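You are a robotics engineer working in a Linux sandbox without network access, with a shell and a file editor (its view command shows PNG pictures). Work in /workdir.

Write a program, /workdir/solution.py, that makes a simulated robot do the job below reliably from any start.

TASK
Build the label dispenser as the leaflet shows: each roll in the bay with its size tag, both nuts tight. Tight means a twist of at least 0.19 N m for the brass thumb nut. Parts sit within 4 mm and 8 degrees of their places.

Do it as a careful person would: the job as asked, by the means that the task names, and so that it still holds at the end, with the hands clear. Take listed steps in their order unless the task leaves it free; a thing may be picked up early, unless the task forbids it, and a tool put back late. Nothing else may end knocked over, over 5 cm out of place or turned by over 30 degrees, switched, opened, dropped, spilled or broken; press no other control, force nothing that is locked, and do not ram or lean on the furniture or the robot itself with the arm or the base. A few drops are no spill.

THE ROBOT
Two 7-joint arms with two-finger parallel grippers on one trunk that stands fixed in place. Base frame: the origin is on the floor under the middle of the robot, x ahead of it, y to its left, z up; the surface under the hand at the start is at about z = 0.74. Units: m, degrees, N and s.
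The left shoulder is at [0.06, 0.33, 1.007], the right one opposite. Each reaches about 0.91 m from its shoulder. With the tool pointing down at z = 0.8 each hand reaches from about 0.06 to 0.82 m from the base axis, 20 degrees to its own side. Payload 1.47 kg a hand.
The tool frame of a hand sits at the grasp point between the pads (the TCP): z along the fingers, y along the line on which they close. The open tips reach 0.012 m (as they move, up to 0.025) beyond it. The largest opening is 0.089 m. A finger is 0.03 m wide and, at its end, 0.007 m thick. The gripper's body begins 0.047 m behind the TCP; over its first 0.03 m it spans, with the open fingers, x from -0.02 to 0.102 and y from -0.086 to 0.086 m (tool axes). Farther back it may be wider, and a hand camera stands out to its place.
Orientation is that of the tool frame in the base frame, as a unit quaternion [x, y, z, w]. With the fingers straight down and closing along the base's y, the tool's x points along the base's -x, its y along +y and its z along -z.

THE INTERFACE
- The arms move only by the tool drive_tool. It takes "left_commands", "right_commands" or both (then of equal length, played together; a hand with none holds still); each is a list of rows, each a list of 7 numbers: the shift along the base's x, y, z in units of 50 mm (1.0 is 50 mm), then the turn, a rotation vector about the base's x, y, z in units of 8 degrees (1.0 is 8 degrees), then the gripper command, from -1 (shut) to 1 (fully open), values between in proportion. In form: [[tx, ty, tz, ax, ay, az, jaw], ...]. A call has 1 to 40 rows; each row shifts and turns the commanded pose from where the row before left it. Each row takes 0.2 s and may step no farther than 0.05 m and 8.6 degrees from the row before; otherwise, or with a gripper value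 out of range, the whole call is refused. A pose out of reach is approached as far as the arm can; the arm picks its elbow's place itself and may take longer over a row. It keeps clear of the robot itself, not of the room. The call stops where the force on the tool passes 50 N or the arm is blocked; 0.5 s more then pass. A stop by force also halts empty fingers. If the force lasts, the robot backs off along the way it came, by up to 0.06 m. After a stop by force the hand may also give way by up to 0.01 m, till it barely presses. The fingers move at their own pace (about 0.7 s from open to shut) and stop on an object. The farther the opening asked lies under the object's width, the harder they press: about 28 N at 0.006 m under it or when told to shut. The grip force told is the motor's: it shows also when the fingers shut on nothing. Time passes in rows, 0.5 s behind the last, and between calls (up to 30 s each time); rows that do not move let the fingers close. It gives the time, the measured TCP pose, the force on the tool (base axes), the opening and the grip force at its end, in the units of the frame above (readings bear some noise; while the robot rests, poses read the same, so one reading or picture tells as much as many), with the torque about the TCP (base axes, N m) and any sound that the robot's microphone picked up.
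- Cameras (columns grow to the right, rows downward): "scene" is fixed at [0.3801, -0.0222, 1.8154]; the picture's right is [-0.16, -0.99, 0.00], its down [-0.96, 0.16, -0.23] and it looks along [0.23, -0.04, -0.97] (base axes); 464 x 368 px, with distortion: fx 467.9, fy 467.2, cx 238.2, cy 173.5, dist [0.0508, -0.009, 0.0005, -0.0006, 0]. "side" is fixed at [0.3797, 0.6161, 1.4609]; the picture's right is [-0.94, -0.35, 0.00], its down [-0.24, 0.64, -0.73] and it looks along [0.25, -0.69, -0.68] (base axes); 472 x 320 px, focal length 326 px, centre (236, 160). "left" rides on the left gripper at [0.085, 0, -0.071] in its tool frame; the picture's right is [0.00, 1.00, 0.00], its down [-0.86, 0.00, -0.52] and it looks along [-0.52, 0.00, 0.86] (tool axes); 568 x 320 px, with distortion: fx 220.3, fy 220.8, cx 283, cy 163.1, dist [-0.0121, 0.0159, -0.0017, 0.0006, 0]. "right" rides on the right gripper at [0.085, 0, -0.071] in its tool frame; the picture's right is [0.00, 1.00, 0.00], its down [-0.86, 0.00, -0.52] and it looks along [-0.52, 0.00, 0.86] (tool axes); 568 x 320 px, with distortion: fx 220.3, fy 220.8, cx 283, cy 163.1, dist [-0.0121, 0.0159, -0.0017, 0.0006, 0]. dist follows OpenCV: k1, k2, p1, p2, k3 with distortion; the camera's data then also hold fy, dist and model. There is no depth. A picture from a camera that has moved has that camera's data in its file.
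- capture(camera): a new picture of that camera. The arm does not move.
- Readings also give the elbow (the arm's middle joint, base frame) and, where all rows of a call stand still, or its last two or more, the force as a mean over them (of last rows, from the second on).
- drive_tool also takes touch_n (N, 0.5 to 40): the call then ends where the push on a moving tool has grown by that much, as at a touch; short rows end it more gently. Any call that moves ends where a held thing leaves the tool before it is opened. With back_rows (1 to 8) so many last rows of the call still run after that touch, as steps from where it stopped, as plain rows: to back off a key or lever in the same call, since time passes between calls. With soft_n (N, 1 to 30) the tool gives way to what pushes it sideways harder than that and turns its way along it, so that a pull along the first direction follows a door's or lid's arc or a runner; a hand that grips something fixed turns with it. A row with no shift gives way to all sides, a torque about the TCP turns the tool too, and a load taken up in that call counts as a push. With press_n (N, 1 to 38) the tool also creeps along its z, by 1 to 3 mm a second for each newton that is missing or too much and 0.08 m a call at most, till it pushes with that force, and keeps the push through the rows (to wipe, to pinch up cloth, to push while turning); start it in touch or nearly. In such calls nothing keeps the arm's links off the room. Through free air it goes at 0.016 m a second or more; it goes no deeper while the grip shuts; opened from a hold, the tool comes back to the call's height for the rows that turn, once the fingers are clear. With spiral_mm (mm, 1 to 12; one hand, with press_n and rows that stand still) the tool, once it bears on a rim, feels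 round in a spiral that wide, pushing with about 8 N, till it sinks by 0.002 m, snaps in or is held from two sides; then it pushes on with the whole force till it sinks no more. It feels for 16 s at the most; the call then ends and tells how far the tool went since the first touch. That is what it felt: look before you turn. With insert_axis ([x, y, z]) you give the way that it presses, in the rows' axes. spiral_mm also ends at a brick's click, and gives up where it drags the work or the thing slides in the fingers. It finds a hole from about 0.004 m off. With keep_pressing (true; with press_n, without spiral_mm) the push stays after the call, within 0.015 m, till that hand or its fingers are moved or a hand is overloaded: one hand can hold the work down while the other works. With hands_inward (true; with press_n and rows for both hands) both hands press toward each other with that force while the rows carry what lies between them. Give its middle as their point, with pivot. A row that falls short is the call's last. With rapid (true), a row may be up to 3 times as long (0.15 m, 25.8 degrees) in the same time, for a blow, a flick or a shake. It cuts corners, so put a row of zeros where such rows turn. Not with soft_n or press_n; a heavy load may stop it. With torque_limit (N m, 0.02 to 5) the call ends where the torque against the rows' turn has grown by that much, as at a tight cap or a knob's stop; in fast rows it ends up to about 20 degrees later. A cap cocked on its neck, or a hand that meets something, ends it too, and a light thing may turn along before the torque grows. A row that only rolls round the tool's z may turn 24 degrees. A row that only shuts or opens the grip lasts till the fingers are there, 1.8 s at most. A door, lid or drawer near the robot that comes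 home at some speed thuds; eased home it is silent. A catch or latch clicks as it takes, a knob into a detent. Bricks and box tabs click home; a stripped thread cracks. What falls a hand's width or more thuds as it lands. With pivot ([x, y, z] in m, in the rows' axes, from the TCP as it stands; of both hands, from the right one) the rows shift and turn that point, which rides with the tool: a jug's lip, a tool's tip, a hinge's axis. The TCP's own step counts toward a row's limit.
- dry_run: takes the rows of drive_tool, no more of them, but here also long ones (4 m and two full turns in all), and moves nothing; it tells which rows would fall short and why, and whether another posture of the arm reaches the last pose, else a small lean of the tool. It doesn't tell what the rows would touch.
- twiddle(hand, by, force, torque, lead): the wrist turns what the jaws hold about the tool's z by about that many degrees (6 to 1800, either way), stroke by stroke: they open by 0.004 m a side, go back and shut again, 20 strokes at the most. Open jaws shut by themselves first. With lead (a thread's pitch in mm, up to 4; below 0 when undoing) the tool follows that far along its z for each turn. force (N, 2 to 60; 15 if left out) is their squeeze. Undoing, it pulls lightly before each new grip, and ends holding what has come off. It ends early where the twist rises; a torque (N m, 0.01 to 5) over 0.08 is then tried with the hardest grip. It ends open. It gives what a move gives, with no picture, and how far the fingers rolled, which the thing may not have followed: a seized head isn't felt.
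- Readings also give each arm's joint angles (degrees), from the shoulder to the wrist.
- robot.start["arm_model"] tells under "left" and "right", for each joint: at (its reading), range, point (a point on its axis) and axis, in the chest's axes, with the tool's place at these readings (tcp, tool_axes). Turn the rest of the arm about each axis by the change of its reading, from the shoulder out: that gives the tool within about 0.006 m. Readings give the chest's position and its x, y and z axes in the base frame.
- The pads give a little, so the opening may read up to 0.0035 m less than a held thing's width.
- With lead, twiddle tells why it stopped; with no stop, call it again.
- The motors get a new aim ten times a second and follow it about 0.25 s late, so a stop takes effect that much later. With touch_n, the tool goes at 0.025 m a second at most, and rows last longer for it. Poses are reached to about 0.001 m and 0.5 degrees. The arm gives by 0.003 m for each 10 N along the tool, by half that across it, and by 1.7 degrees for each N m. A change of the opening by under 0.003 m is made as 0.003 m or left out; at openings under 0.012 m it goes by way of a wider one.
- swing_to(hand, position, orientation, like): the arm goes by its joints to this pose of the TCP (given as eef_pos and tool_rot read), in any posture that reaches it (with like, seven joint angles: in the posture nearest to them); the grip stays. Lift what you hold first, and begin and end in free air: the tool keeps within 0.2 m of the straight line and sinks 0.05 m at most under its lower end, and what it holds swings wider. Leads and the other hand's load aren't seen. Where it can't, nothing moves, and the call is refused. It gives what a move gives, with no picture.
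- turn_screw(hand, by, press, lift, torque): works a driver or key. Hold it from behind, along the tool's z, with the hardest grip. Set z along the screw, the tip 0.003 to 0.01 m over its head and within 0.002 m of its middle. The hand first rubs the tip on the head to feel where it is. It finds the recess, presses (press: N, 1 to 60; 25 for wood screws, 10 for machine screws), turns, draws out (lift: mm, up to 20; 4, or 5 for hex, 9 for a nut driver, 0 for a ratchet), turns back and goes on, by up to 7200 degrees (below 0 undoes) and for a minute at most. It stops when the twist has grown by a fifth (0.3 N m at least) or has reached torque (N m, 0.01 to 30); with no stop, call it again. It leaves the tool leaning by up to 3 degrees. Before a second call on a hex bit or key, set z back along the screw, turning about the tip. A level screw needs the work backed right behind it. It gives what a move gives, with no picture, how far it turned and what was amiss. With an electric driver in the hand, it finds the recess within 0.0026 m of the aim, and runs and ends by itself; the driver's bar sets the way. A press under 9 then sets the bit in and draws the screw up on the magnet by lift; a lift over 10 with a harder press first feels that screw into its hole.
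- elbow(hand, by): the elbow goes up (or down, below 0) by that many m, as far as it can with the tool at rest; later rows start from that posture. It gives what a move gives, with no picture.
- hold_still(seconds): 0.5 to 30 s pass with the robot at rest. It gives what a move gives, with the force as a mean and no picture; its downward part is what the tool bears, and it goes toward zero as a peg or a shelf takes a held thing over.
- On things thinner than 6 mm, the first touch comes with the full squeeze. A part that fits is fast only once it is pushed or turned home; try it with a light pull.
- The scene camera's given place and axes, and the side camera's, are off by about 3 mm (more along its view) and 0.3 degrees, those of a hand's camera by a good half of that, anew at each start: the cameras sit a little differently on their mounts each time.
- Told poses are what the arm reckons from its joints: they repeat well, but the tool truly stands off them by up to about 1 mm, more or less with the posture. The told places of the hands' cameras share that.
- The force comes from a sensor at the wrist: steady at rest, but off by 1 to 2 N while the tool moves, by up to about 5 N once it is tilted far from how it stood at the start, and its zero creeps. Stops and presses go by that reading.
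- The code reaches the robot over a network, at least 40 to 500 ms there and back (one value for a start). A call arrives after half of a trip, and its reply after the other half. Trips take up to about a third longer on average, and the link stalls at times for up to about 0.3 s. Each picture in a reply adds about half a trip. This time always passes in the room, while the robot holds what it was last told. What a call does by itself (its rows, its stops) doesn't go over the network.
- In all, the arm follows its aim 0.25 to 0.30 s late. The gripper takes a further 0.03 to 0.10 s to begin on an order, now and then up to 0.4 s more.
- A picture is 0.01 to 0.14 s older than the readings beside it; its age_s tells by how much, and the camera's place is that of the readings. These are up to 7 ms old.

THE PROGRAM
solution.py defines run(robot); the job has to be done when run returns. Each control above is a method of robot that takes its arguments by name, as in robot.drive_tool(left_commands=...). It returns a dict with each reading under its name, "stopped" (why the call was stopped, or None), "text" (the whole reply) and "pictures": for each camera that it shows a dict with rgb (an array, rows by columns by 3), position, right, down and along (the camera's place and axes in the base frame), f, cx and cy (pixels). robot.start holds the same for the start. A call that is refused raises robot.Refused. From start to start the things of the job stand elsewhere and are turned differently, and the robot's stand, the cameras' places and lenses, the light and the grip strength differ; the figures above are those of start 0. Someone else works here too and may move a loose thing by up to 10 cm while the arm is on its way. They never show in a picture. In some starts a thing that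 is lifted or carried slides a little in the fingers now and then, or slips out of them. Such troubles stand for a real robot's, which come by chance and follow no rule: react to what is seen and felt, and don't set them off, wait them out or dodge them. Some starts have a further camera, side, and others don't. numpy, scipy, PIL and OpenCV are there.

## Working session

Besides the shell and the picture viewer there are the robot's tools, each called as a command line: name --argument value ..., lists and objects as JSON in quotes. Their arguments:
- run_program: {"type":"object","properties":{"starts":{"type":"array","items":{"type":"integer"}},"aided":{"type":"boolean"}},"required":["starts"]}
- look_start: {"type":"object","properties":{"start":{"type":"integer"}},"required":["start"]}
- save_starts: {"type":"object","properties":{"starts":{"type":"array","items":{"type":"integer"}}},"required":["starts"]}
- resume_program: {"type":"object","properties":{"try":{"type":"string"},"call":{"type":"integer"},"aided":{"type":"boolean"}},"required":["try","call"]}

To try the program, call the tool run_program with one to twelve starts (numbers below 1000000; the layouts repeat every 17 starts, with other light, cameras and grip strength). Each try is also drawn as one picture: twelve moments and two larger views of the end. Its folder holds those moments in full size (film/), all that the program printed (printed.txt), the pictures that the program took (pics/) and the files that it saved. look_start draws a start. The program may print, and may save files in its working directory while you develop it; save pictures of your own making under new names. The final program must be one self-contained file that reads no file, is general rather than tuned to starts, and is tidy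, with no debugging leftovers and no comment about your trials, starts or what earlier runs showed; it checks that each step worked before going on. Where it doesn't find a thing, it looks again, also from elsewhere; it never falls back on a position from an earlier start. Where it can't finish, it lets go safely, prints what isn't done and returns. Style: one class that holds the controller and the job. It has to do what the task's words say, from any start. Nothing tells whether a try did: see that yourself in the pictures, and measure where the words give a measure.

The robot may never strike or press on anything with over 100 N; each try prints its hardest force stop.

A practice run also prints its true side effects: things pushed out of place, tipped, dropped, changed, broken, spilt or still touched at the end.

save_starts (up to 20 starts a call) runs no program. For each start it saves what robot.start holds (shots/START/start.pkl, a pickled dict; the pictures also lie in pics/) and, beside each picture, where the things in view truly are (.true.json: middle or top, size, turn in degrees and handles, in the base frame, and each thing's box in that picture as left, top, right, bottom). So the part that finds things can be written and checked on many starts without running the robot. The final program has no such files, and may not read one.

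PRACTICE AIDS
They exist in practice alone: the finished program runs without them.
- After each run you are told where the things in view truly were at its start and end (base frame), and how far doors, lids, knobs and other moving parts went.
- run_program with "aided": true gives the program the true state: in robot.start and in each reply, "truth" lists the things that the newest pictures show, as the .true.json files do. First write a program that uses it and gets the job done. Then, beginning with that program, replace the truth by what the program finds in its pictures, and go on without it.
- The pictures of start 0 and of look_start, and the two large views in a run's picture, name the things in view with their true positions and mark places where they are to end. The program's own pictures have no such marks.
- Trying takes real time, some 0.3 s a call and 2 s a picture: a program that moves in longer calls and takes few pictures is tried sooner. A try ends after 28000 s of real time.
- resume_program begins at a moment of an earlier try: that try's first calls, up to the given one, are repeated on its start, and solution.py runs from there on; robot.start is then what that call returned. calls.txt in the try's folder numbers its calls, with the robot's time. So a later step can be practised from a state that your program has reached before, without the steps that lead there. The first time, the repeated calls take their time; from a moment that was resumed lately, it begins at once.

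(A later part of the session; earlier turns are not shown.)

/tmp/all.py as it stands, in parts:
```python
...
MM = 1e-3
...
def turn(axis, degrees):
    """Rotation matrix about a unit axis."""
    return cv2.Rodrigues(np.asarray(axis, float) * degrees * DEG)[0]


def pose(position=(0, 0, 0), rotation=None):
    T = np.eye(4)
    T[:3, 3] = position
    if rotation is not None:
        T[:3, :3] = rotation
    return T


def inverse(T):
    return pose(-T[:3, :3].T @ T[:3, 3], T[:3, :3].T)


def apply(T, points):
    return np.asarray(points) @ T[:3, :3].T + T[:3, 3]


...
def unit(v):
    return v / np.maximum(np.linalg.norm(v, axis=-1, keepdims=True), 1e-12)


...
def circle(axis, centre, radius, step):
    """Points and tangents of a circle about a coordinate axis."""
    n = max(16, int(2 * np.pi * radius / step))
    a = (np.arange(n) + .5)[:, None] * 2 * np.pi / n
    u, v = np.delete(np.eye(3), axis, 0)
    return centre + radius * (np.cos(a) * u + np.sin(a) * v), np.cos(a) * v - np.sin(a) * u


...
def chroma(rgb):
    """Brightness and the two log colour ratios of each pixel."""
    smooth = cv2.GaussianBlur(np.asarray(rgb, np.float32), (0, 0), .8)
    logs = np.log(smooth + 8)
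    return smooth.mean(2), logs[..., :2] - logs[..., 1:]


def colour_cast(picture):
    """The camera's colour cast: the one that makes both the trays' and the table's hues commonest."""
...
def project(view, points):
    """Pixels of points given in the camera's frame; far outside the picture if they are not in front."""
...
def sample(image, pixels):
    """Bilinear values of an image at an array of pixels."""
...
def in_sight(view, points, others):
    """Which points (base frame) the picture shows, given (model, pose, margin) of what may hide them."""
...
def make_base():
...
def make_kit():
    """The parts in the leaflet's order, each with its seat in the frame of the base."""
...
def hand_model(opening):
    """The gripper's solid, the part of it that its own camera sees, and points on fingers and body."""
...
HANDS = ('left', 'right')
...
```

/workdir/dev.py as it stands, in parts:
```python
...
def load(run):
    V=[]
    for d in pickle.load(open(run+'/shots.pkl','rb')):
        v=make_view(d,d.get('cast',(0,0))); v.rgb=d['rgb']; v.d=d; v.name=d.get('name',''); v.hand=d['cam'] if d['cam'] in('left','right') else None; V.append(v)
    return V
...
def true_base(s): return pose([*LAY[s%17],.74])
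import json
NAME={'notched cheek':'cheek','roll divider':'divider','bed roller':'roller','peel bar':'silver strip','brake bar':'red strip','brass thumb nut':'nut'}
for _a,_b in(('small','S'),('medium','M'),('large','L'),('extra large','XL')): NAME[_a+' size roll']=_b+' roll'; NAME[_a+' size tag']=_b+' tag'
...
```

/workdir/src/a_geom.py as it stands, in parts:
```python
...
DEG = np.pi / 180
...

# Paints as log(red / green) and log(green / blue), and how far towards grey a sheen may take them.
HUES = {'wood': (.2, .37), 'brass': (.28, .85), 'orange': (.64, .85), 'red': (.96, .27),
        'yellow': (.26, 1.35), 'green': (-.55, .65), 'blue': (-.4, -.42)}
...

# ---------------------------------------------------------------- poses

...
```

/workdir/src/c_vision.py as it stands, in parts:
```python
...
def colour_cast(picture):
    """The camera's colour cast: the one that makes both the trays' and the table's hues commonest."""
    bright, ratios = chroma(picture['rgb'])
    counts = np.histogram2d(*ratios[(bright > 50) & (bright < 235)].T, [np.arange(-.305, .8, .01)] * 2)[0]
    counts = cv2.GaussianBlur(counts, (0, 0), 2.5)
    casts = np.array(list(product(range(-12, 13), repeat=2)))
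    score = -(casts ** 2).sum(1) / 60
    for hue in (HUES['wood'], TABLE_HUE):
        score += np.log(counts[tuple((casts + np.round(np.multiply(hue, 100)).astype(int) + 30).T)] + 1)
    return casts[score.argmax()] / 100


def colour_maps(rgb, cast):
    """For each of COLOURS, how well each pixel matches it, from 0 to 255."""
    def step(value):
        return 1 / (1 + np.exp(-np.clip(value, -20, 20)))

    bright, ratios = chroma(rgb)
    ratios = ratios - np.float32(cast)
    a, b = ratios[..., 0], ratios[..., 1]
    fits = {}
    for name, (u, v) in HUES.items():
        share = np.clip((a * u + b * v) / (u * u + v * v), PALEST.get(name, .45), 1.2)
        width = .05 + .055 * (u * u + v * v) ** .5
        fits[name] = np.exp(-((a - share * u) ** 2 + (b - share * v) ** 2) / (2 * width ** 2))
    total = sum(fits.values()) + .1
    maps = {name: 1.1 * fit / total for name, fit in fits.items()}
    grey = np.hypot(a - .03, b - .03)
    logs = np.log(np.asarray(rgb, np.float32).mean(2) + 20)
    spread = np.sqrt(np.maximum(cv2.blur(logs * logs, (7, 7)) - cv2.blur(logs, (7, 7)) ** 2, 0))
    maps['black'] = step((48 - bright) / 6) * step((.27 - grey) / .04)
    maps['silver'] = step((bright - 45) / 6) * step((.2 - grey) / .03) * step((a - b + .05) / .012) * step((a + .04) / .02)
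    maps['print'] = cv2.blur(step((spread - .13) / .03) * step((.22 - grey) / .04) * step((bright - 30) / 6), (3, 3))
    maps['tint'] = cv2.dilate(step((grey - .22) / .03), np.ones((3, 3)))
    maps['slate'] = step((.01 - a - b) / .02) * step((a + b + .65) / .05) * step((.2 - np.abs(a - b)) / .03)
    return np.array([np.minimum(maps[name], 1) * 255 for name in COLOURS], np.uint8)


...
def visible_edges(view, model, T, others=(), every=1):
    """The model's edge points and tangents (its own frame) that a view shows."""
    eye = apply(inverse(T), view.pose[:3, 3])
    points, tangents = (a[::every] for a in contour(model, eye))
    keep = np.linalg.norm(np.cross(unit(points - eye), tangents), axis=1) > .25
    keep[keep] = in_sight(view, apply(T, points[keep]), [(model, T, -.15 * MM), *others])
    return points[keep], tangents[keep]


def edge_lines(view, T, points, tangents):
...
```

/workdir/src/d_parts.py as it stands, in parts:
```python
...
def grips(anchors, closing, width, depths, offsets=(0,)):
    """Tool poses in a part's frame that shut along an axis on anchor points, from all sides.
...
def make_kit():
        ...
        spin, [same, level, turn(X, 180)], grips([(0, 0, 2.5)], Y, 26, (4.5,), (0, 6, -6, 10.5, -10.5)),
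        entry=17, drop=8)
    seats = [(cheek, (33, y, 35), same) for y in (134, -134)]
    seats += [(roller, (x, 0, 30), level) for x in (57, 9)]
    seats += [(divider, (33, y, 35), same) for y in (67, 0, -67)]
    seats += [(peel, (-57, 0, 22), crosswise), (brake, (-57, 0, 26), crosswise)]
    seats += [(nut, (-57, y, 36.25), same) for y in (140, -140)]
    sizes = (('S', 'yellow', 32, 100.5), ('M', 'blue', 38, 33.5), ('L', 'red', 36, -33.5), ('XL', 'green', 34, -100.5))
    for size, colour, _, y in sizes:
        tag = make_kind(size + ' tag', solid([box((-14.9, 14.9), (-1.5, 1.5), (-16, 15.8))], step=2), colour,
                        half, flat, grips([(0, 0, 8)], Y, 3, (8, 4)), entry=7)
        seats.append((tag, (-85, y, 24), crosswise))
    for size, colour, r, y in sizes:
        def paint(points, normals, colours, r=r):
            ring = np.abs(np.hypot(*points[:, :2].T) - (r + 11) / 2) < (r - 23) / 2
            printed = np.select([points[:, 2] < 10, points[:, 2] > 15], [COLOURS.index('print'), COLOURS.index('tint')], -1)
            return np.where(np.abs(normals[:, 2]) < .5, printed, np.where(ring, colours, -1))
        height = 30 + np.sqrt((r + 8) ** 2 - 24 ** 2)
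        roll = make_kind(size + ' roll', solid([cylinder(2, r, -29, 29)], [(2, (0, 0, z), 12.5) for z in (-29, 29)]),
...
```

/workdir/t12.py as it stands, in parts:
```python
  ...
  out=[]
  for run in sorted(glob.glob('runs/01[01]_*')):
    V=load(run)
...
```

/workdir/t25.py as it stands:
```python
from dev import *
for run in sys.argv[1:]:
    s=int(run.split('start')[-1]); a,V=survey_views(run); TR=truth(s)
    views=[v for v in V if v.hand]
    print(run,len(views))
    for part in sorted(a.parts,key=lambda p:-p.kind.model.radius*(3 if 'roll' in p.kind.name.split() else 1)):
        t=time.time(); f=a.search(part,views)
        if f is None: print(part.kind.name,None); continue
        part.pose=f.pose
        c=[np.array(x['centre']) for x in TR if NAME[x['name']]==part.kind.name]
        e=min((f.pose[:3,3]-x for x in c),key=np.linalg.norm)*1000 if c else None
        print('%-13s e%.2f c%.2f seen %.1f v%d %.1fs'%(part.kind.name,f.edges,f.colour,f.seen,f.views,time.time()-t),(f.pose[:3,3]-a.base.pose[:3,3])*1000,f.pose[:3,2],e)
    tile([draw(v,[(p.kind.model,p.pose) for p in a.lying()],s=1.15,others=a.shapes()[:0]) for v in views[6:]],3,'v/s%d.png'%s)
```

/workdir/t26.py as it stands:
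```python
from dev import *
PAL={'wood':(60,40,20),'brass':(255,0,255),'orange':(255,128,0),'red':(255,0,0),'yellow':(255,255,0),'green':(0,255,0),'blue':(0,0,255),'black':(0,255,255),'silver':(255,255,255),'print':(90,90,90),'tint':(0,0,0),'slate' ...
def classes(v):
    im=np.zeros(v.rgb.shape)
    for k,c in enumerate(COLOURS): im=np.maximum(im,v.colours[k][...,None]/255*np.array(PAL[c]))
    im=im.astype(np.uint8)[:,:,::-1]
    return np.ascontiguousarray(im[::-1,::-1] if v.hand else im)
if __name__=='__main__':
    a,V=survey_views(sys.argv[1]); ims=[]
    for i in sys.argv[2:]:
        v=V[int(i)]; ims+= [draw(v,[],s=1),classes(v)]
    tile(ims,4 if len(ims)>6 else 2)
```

View /workdir/v/b.png

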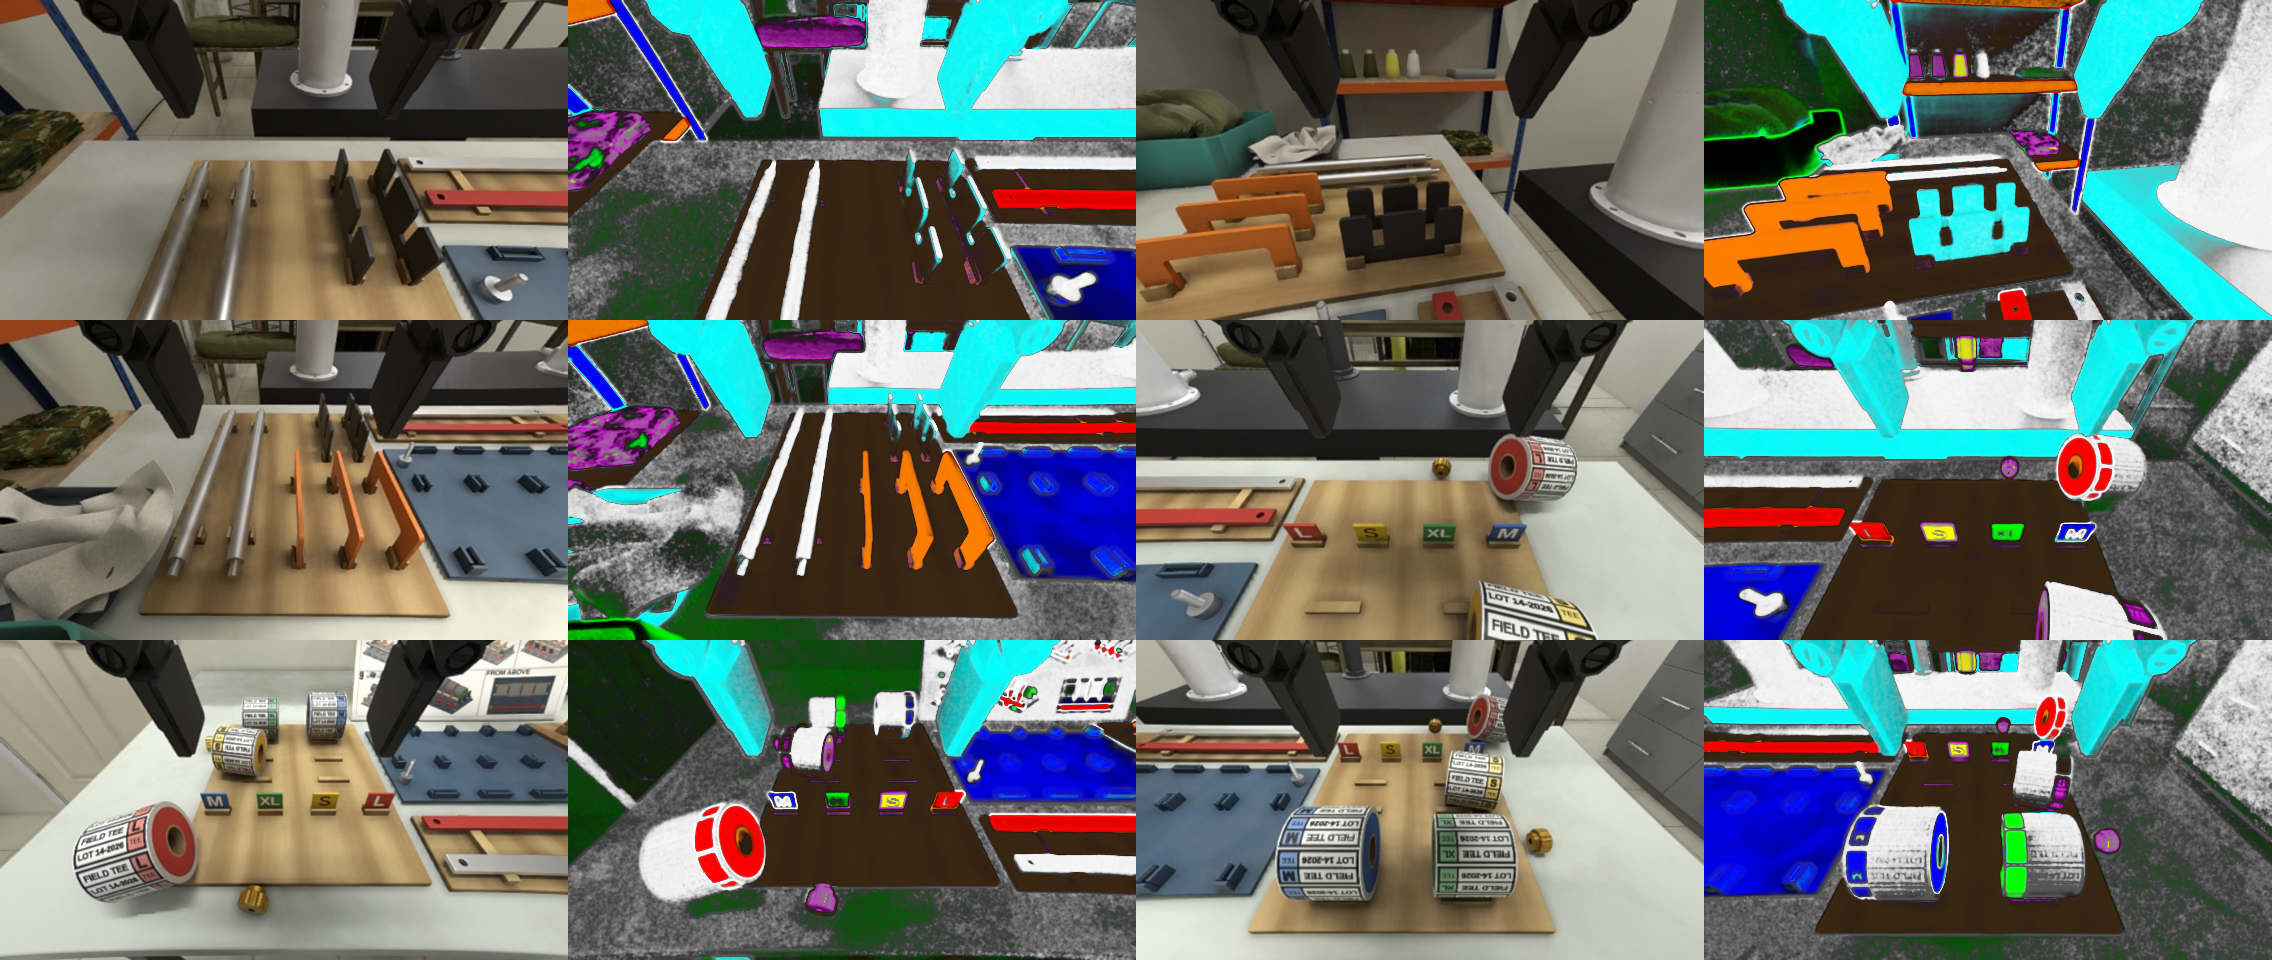

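View /workdir/v/a.png

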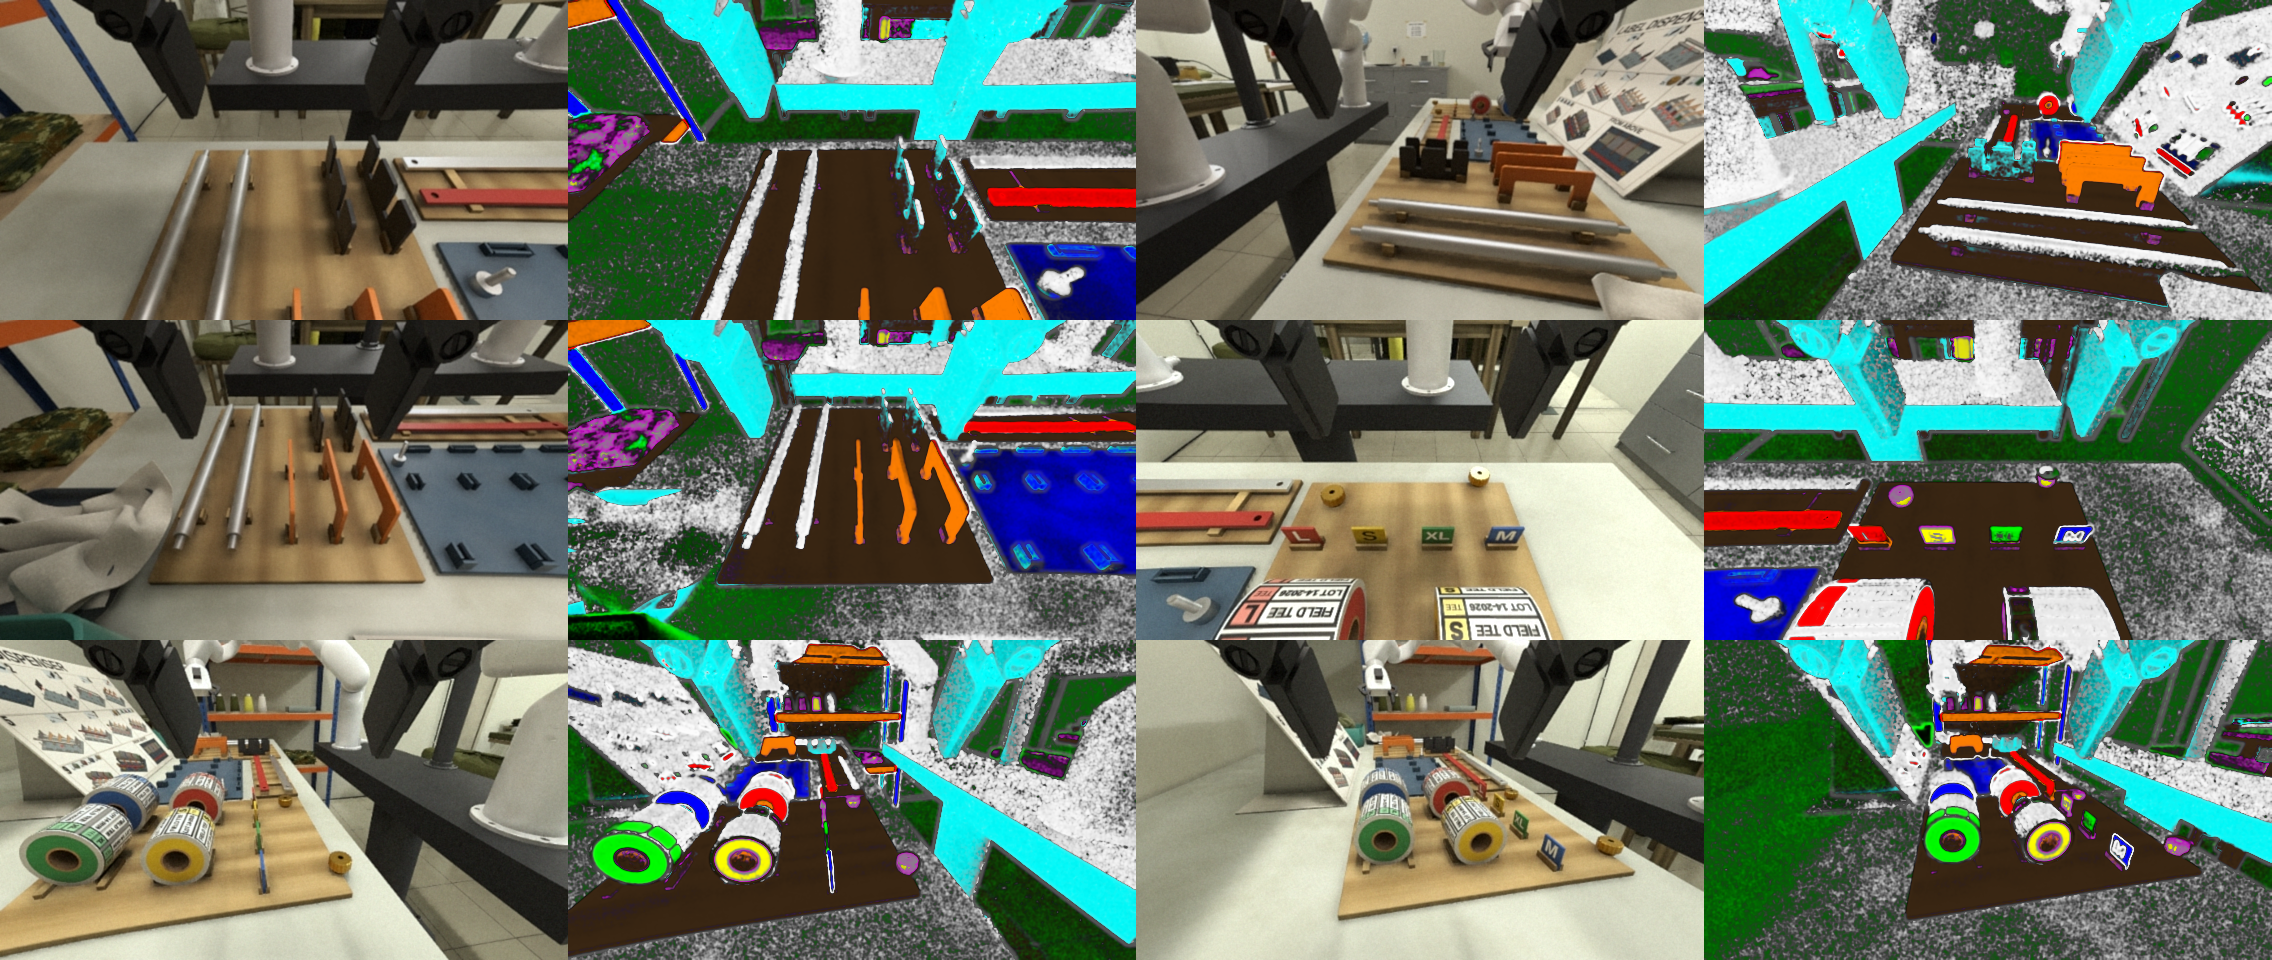

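```bash
cd /workdir && export OMP_NUM_THREADS=1 OPENBLAS_NUM_THREADS=1 && cat > t27.py <<'E'
from dev import *
from scipy.spatial import cKDTree
kit=make_kit(); K={p.kind.name:p.kind for p in kit}; BM=make_base().model
MOUNT0=pose([.085,0,-.071],np.array([[0,1,0],[-.856,0,-.517],[-.517,0,.856]]).T)
def tpose(t):
    n=NAME[t['name']]; y=t['yaw']
    R=turn(Z,y+90) if n in('cheek','divider') else turn(Z,y+90)@turn(X,90) if 'roll ' in n+' ' else turn(Z,y+90)@turn(X,90) if n=='roller' else turn(Z,y)
    return K[n],pose(t['centre'],R)
out={}
def collect(v,S,B,cast,extra):
    br,ra=chroma(v.rgb); ra=ra-np.float32(cast)
    others=[(k.model,T,2*MM) for k,T in S]+extra
    def add(c,P,oth):
        P=P[in_sight(v,P,oth)]
        if len(P)<8: return
        uv=project(v,apply(inverse(v.pose),P[np.random.choice(len(P),min(len(P)//3,20))]))
        out.setdefault(c,[]).append(np.c_[sample(br,uv),sample(ra,uv)*100])
    for i,(k,T) in enumerate(S):
        m=k.model; e=apply(inverse(T),v.pose[:3,3]); d=np.linalg.norm(e); p=k.probes
        ok=((unit(e-p.points)*p.normals).sum(1)>.35)&(cKDTree(m.points).query(p.points)[0]>(.0018 if k.name=='nut' else .003))&(p.colours==k.colour)
        if 'tag' in k.name: ok&=(np.abs(p.points[:,0])>.009)|(p.points[:,2]>.01)
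        if k.name in('cheek','divider') or 'tag' in k.name: ok&=p.points[:,2]>m.corners[:,2].min()+.009
        if d<.35: add(k.name,apply(T,p.points[ok]),others[:i]+others[i+1:])
    g=lambda x0,x1,y0,y1,z:apply(B,np.c_[np.random.uniform(x0,x1,60),np.random.uniform(y0,y1,60),np.full(60,z)])
    add('slate',g(-.04,.06,-.12,.12,.008),others); add('wood',g(-.09,.1,.19,.38,.008),others); add('wood',g(-.1,.1,-.4,-.19,.008),others); add('table',g(-.2,.1,.48,.55,0),others); add('table',g(-.24,-.22,-.4,-.2,0),others)
for run in sorted(glob.glob('runs/01[01]_*')):
    V=load(run); s=int(run.split('start')[-1]); B=true_base(s); cast={}
    for h in HANDS: cast[h]=np.median([colour_cast(v.d) for v in V if v.hand==h][::3],0)
    for iv,v in enumerate(V):
        if v.hand is None or iv%2: continue
        S=[tpose(t) for t in v.d['st']['truth'] if t['name'] in NAME and t['tilt']==0]
        collect(v,S,B,cast[v.hand],[(hand_model(w).seen,v.told@inverse(MOUNT0),3*MM) for w in(4,15,25,35,60,89)])
out={k:np.vstack(o) for k,o in out.items()}
pickle.dump(out,open('col.pkl','wb'))
for k,o in sorted(out.items()): print('%-13s'%k,len(o),'br',np.percentile(o[:,0],[5,25,50,75,95]).round(),'a',np.percentile(o[:,1],[5,25,50,75,95]).round(),'b',np.percentile(o[:,2],[5,25,50,75,95]).round(),'a-b',np.percentile(o[:,1]-o[:,2],[5,25,50,75,95]).round())
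im=np.full((1000,900,3),30,np.uint8)
for k,o in out.items():
    col={'cheek':(255,255,0),'divider':(0,128,255),'roller':(255,255,255),'silver strip':(200,200,255),'red strip':(0,0,255),'nut':(255,0,255),'slate':(160,100,100),'wood':(60,100,140),'table':(100,160,100)}.get(k) or {'S':(0,255,255),'M':(255,0,0),'L':(80,80,255),'X':(0,255,0)}[k[0]]
    for _,a,b in o[np.random.permutation(len(o))[:600]]: cv2.circle(im,(int(380+a*4),int(720-b*4)),1,col,-1)
for t in range(-80,180,20): cv2.putText(im,str(t),(380+t*4,720),0,.35,(200,200,200)); cv2.putText(im,str(t),(380,720-t*4),0,.35,(200,200,200))
cv2.imwrite('v/a.png',im)
E
python t27.py
```

```text
L roll        330 br [35. 42. 48. 53. 66.] a [ 46.  96.  98. 100. 102.] b [18. 25. 28. 30. 33.] a-b [20. 66. 70. 73. 77.]
L tag         198 br [31. 38. 43. 49. 60.] a [ 62.  87.  91.  94. 101.] b [28. 36. 40. 42. 45.] a-b [32. 46. 51. 55. 63.]
M roll        464 br [40. 49. 55. 61. 78.] a [-43. -39. -36. -31.   8.] b [-45. -43. -41. -37.   5.] a-b [-1.  3.  5.  7. 11.]
M tag         162 br [25. 34. 43. 62. 85.] a [-54. -44. -34. -17.  -3.] b [-51. -47. -41. -24.  -6.] a-b [-4.  2.  5.  7. 10.]
S roll        180 br [51. 65. 73. 81. 95.] a [ 6. 26. 29. 32. 33.] b [ 10. 129. 136. 142. 149.] a-b [-120. -112. -107. -100.   -4.]
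S tag         60 br [ 33.  44.  52.  76. 100.] a [15. 19. 21. 22. 23.] b [ 56.  95. 105. 116. 135.] a-b [-112.  -95.  -84.  -76.  -42.]
XL roll       216 br [31. 37. 42. 50. 88.] a [-64. -60. -58. -49.   5.] b [16. 60. 62. 66. 70.] a-b [-130. -125. -122. -111.  -12.]
XL tag        300 br [30. 37. 46. 52. 79.] a [-53. -45. -38. -26.   1.] b [34. 61. 68. 71. 73.] a-b [-123. -116. -106.  -87.  -35.]
cheek         1890 br [14. 19. 23. 29. 58.] a [-6. -0.  3. 10. 17.] b [-6. -2.  2. 14. 22.] a-b [-9. -4. -1.  2.  6.]
divider       1728 br [45. 55. 64. 74. 91.] a [48. 60. 64. 68. 77.] b [ 40.  68.  86.  94. 103.] a-b [-34. -27. -21.  -8.   8.]
red strip     18 br [ 71.  74.  83. 112. 115.] a [44. 46. 64. 74. 76.] b [ 4.  5.  8. 10. 11.] a-b [40. 42. 56. 64. 66.]
roller        4923 br [ 65.  99. 132. 176. 240.] a [-3.  2.  3.  6. 17.] b [-2.  2.  4.  8. 26.] a-b [-10.  -3.  -2.  -0.   2.]
silver strip  32 br [180. 200. 227. 254. 255.] a [-0. -0.  0.  2.  2.] b [-1. -1.  1.  3.  5.] a-b [-3. -2. -1.  1.  1.]
slate         1251 br [ 37.  65.  87. 109. 139.] a [-17. -13. -11.  -8.  -0.] b [-13. -11.  -9.  -7.  -0.] a-b [-5. -3. -2. -1.  1.]
table         175 br [131. 156. 172. 187. 219.] a [0. 1. 2. 3. 3.] b [ 8.  8.  9.  9. 11.] a-b [-8. -8. -7. -6. -5.]
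wood          1843 br [ 63.  99. 117. 135. 164.] a [17. 18. 20. 22. 25.] b [32. 36. 37. 40. 43.] a-b [-21. -19. -17. -16. -13.]
```

View /workdir/v/a.png

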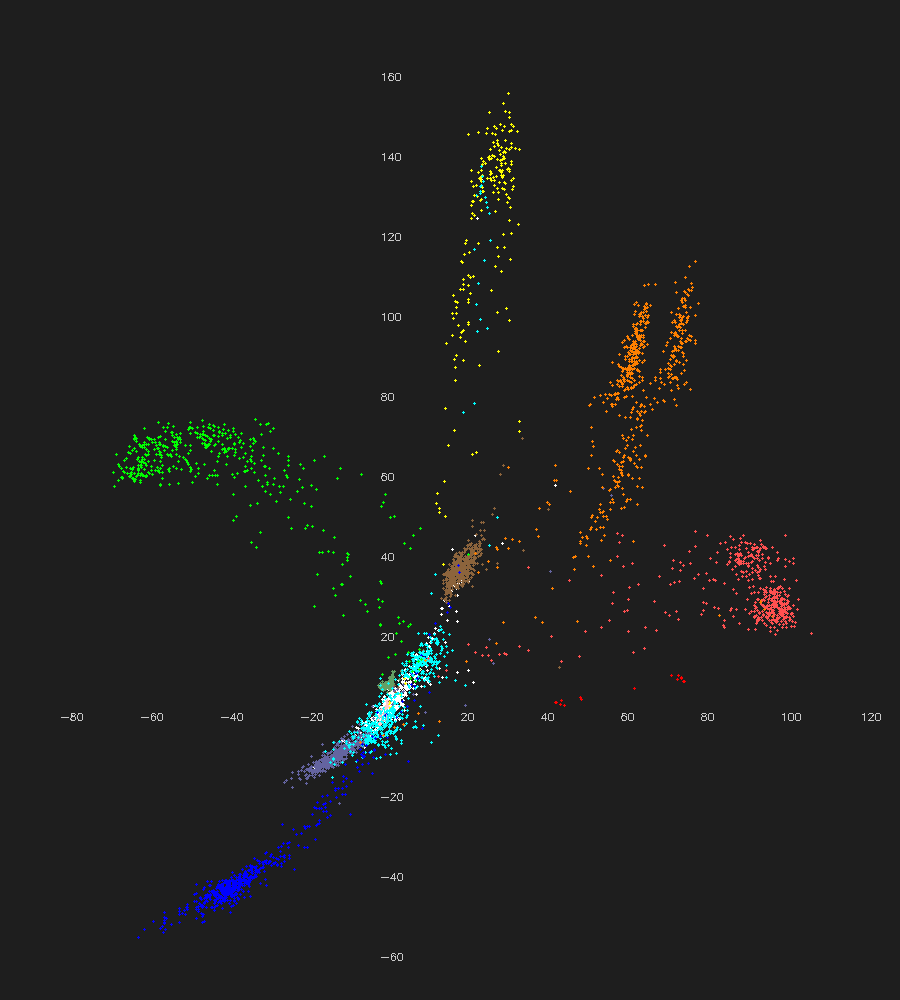

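```bash
cd /workdir && export OMP_NUM_THREADS=1 OPENBLAS_NUM_THREADS=1 && python - <<'E'
s=open('src/a_geom.py').read()
a=s.index('# Paints as'); b=s.index('# ---------------------------------------------------------------- poses')
s=s[:a]+'''# Colours are told apart in the plane of log(red / green) and log(green / blue).
# Each paint fills a sector of it: angles in degrees, then least and greatest distance from grey.
PAINTS = {'red': (-5, 33, .36, 2), 'orange': (36, 62, .62, 2), 'wood': (50, 72, .28, .58), 'brass': (62, 81, .58, 1.3),
          'yellow': (74, 92, .7, 2), 'green': (103, 148, .33, 2), 'blue': (205, 248, .34, 2)}
WOOD_HUE, TABLE_HUE = (.2, .37), (.02, .08)
COLOURS = [*PAINTS, 'black', 'silver', 'print', 'tint', 'slate']


'''+s[b:]
open('src/a_geom.py','w').write(s)
s=open('src/c_vision.py').read()
s=s.replace("(HUES['wood'], TABLE_HUE)","(WOOD_HUE, TABLE_HUE)")
a=s.index("    fits = {}"); b=s.index("    return np.array([np.minimum(maps")
s=s[:a]+'''    strength, maps = np.hypot(a, b), {}
    for name, (first, last, least, most) in PAINTS.items():
        after, before = (b * np.cos(k * DEG) - a * np.sin(k * DEG) for k in (first, last))
        maps[name] = step(np.minimum(np.minimum(after, -before), np.minimum(strength - least, most - strength)) / .015)
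    grey = np.hypot(a - .03, b - .03)
    logs = np.log(np.asarray(rgb, np.float32).mean(2) + 20)
    spread = np.sqrt(np.maximum(cv2.blur(logs * logs, (7, 7)) - cv2.blur(logs, (7, 7)) ** 2, 0))
    maps['black'] = step((45 - bright) / 5) * step((.36 - grey) / .03) * step((a + b + .24) / .03)
    maps['silver'] = (step((bright - 48) / 6) * step((.2 - grey) / .03) * step((a + .04) / .015) *
                      step((cv2.GaussianBlur(a - b, (0, 0), 1) + .045 + .1 * np.maximum(b - .08, 0)) / .008))
    maps['print'] = cv2.blur(step((spread - .11) / .025) * step((.22 - grey) / .04) * step((bright - 30) / 6), (3, 3))
    maps['tint'] = cv2.dilate(step((grey - .2) / .03), np.ones((3, 3)))
    maps['slate'] = step((.01 - a - b) / .02) * step((a + b + .65) / .05) * step((.2 - np.abs(a - b)) / .03)
'''+s[b:]
s=s.replace("np.array([np.minimum(maps[name], 1) * 255 for","np.array([maps[name] * 255 for")
s=s.replace('''    keep = np.linalg.norm(np.cross(unit(points - eye), tangents), axis=1) > .25
''','''    keep = np.linalg.norm(np.cross(unit(points - eye), tangents), axis=1) > .25
    heights = points @ T[2, :3]
    if np.ptp(heights) > 28 * MM and not model.rounds:  # the foot of an upright plate may be in a holder
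        keep &= heights > heights.min() + 7 * MM
''')
open('src/c_vision.py','w').write(s)
s=open('src/d_parts.py').read()
s=s.replace('''    for size, colour, _, y in sizes:
''','''
    def lettered(points, normals, colours):
        return np.where((np.abs(points[:, ::2]) < (10, 9)).all(1), -1, colours)

    for size, colour, _, y in sizes:
''').replace("half, flat, grips([(0, 0, 8)], Y, 3, (8, 4)), entry=7)","half, flat, grips([(0, 0, 8)], Y, 3, (8, 4)), entry=7, paint=lettered)")
open('src/d_parts.py','w').write(s)
E
python t26.py runs/013_start4 7 8 9 11 12 14; python t25.py runs/013_start15 runs/013_start4
```

```text
runs/013_start15 16
silver strip  e0.73 c0.80 seen 6.0 v13 3.6s [-189.88    0.1    18.04] [ 0.03 -0.    1.  ] None
red strip     e0.72 c0.99 seen 6.0 v13 3.1s [-139.78   -0.04   18.2 ] [0.01 0.   1.  ] None
M roll        e0.71 c0.76 seen 4.9 v8 2.5s [ 74.84 240.22  46.03] [-0.01 -1.    0.02] [ 0.22  0.22 -0.11]
roller        e0.57 c0.55 seen 19.6 v6 3.2s [ -60.54 -397.08   32.34] [-1.    0.01  0.01] [-20.16  -2.08   8.2 ]
roller        e0.51 c0.40 seen 23.7 v11 3.2s [-246.45   61.78   -4.09] [0. 1. 0.] [-206.07  406.79  -28.24]
L roll        e0.71 c0.91 seen 2.8 v5 1.9s [-190.32  432.64   42.17] [ 0.17 -0.96  0.22] [ 0.06 -0.36  0.02]
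XL roll       e0.74 c0.83 seen 2.5 v6 1.4s [ 74.86 351.    42.15] [ 0.04 -1.   -0.03] [ 0.25  1.   -0.  ]
S roll        e0.46 c0.32 seen 2.9 v5 2.0s [-24.97 358.31  43.41] [-0.24 -0.96 -0.14] [  2.41 -13.69   3.26]
cheek         e0.68 c0.71 seen 5.1 v12 3.2s [-114.45 -200.4    35.26] [-0. -0.  1.] [ 0.93 -0.4   0.11]
cheek         e0.22 c0.83 seen 4.9 v11 3.2s [-273.46  118.94    9.39] [ 0.97  0.01 -0.24] [-158.08  318.94  -25.76]
divider       e0.75 c0.87 seen 5.3 v9 2.7s [  35.4  -200.09   35.65] [-0.    0.01  1.  ] [ 0.78 -0.09  0.5 ]
divider       e0.73 c0.90 seen 3.6 v9 2.4s [  35.37 -245.21   35.4 ] [-0.  0.  1.] [ 0.76 -0.21  0.25]
divider       e0.79 c0.88 seen 2.6 v7 2.2s [  35.28 -289.58   35.73] [ 0.   -0.04  1.  ] [0.66 0.42 0.59]
S tag         e0.75 c0.48 seen 3.3 v6 2.0s [-117.57  263.63   23.85] [0.11 0.01 0.99] [-2.19  0.63 -0.29]
M tag         e0.29 c0.01 seen 2.7 v5 2.1s [-239.04 -517.38   35.23] [0.22 0.12 0.97] [-123.65 -908.38   11.08]
L tag         e0.72 c0.50 seen 4.1 v9 2.1s [-116.14  199.99   23.62] [-0.    0.02  1.  ] [-0.76  0.99 -0.53]
XL tag        e0.80 c0.39 seen 3.0 v6 1.9s [-115.59  327.5    24.2 ] [-0.02  0.01  1.  ] [-0.21  0.5   0.05]
nut           e0.64 c0.61 seen 5.1 v7 2.9s [-221.57  336.92   13.68] [-0.98  0.16 -0.1 ] None
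nut           e0.65 c0.43 seen 1.9 v4 2.4s [ 40.7  437.72  12.95] [-0.18 -0.97  0.14] None
runs/013_start4 16
silver strip  e0.69 c0.68 seen 8.3 v14 3.7s [-188.62   -0.12   18.2 ] [ 0.01 -0.    1.  ] None
red strip     e0.72 c0.94 seen 8.1 v14 4.5s [-138.82    0.32   18.53] [-0.01 -0.    1.  ] None
M roll        e0.62 c0.70 seen 5.9 v10 3.3s [ 74.27 239.79  45.81] [-0.02 -1.    0.02] [-0.59  0.23  0.4 ]
roller        e0.53 c0.49 seen 23.1 v8 3.3s [ -60.21 -395.55   22.01] [1.   0.   0.01] [ 0.93  2.89 -1.39]
roller        e0.46 c0.31 seen 34.0 v16 3.5s [-103.53   22.      9.14] [-0.01  1.    0.01] [-42.39 370.43 -14.26]
L roll        e0.63 c0.85 seen 7.0 v12 2.9s [-30.39 239.92  43.87] [ 0.01 -1.    0.01] [-0.25  0.35  0.46]
XL roll       e0.27 c0.02 seen 5.5 v10 2.9s [-177.14  281.09   30.92] [ 0.39 -0.05 -0.92] [-253.    -49.48  -10.49]
S roll        e0.77 c0.88 seen 3.2 v7 2.9s [-30.18 349.94  40.01] [ 0.   -1.    0.01] [-0.04  0.37  0.6 ]
cheek         e0.64 c0.66 seen 5.2 v10 3.6s [-135.14 -245.68   34.57] [-0.01 -0.13  0.99] [2.   2.75 0.16]
cheek         e0.61 c0.58 seen 5.1 v11 4.0s [-136.2  -200.03   33.18] [ 0.01 -0.01  1.  ] [ 0.94  3.4  -1.23]
divider       e0.57 c0.92 seen 5.3 v11 3.5s [  14.19 -245.41   35.73] [-0.01  0.02  1.  ] [1.33 2.02 1.32]
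divider       e0.78 c0.84 seen 3.2 v9 3.2s [  14.22 -288.66   34.63] [-0.02 -0.04  1.  ] [1.36 3.77 0.22]
divider       e0.65 c0.80 seen 6.2 v13 3.1s [  13.46 -201.16   36.1 ] [-0.02 -0.01  1.  ] [0.59 1.27 1.69]
S tag         e0.69 c0.41 seen 4.6 v9 2.5s [-116.95  261.99   21.  ] [0.12 0.01 0.99] [-1.81 -0.58 -2.41]
M tag         e0.30 c0.02 seen 1.6 v4 2.3s [-262.99 -526.43    0.84] [0.1  0.08 0.99] [-147.86 -917.    -22.57]
L tag         e0.66 c0.43 seen 5.5 v12 2.9s [-115.45  198.33   24.33] [0.03 0.01 1.  ] [-0.31 -0.24  0.92]
XL tag        e0.50 c0.59 seen 3.2 v5 2.2s [ 73.83 353.26  16.86] [ 0.77 -0.61 -0.17] [188.97  26.7   -6.55]
nut           e0.72 c0.61 seen 4.8 v10 3.3s [-171.5   209.48   16.49] [-0.06  0.06  1.  ] None
nut           e0.78 c0.55 seen 3.7 v6 3.0s [-204.84  383.75   15.86] [-0.02 -0.05  1.  ] None
```

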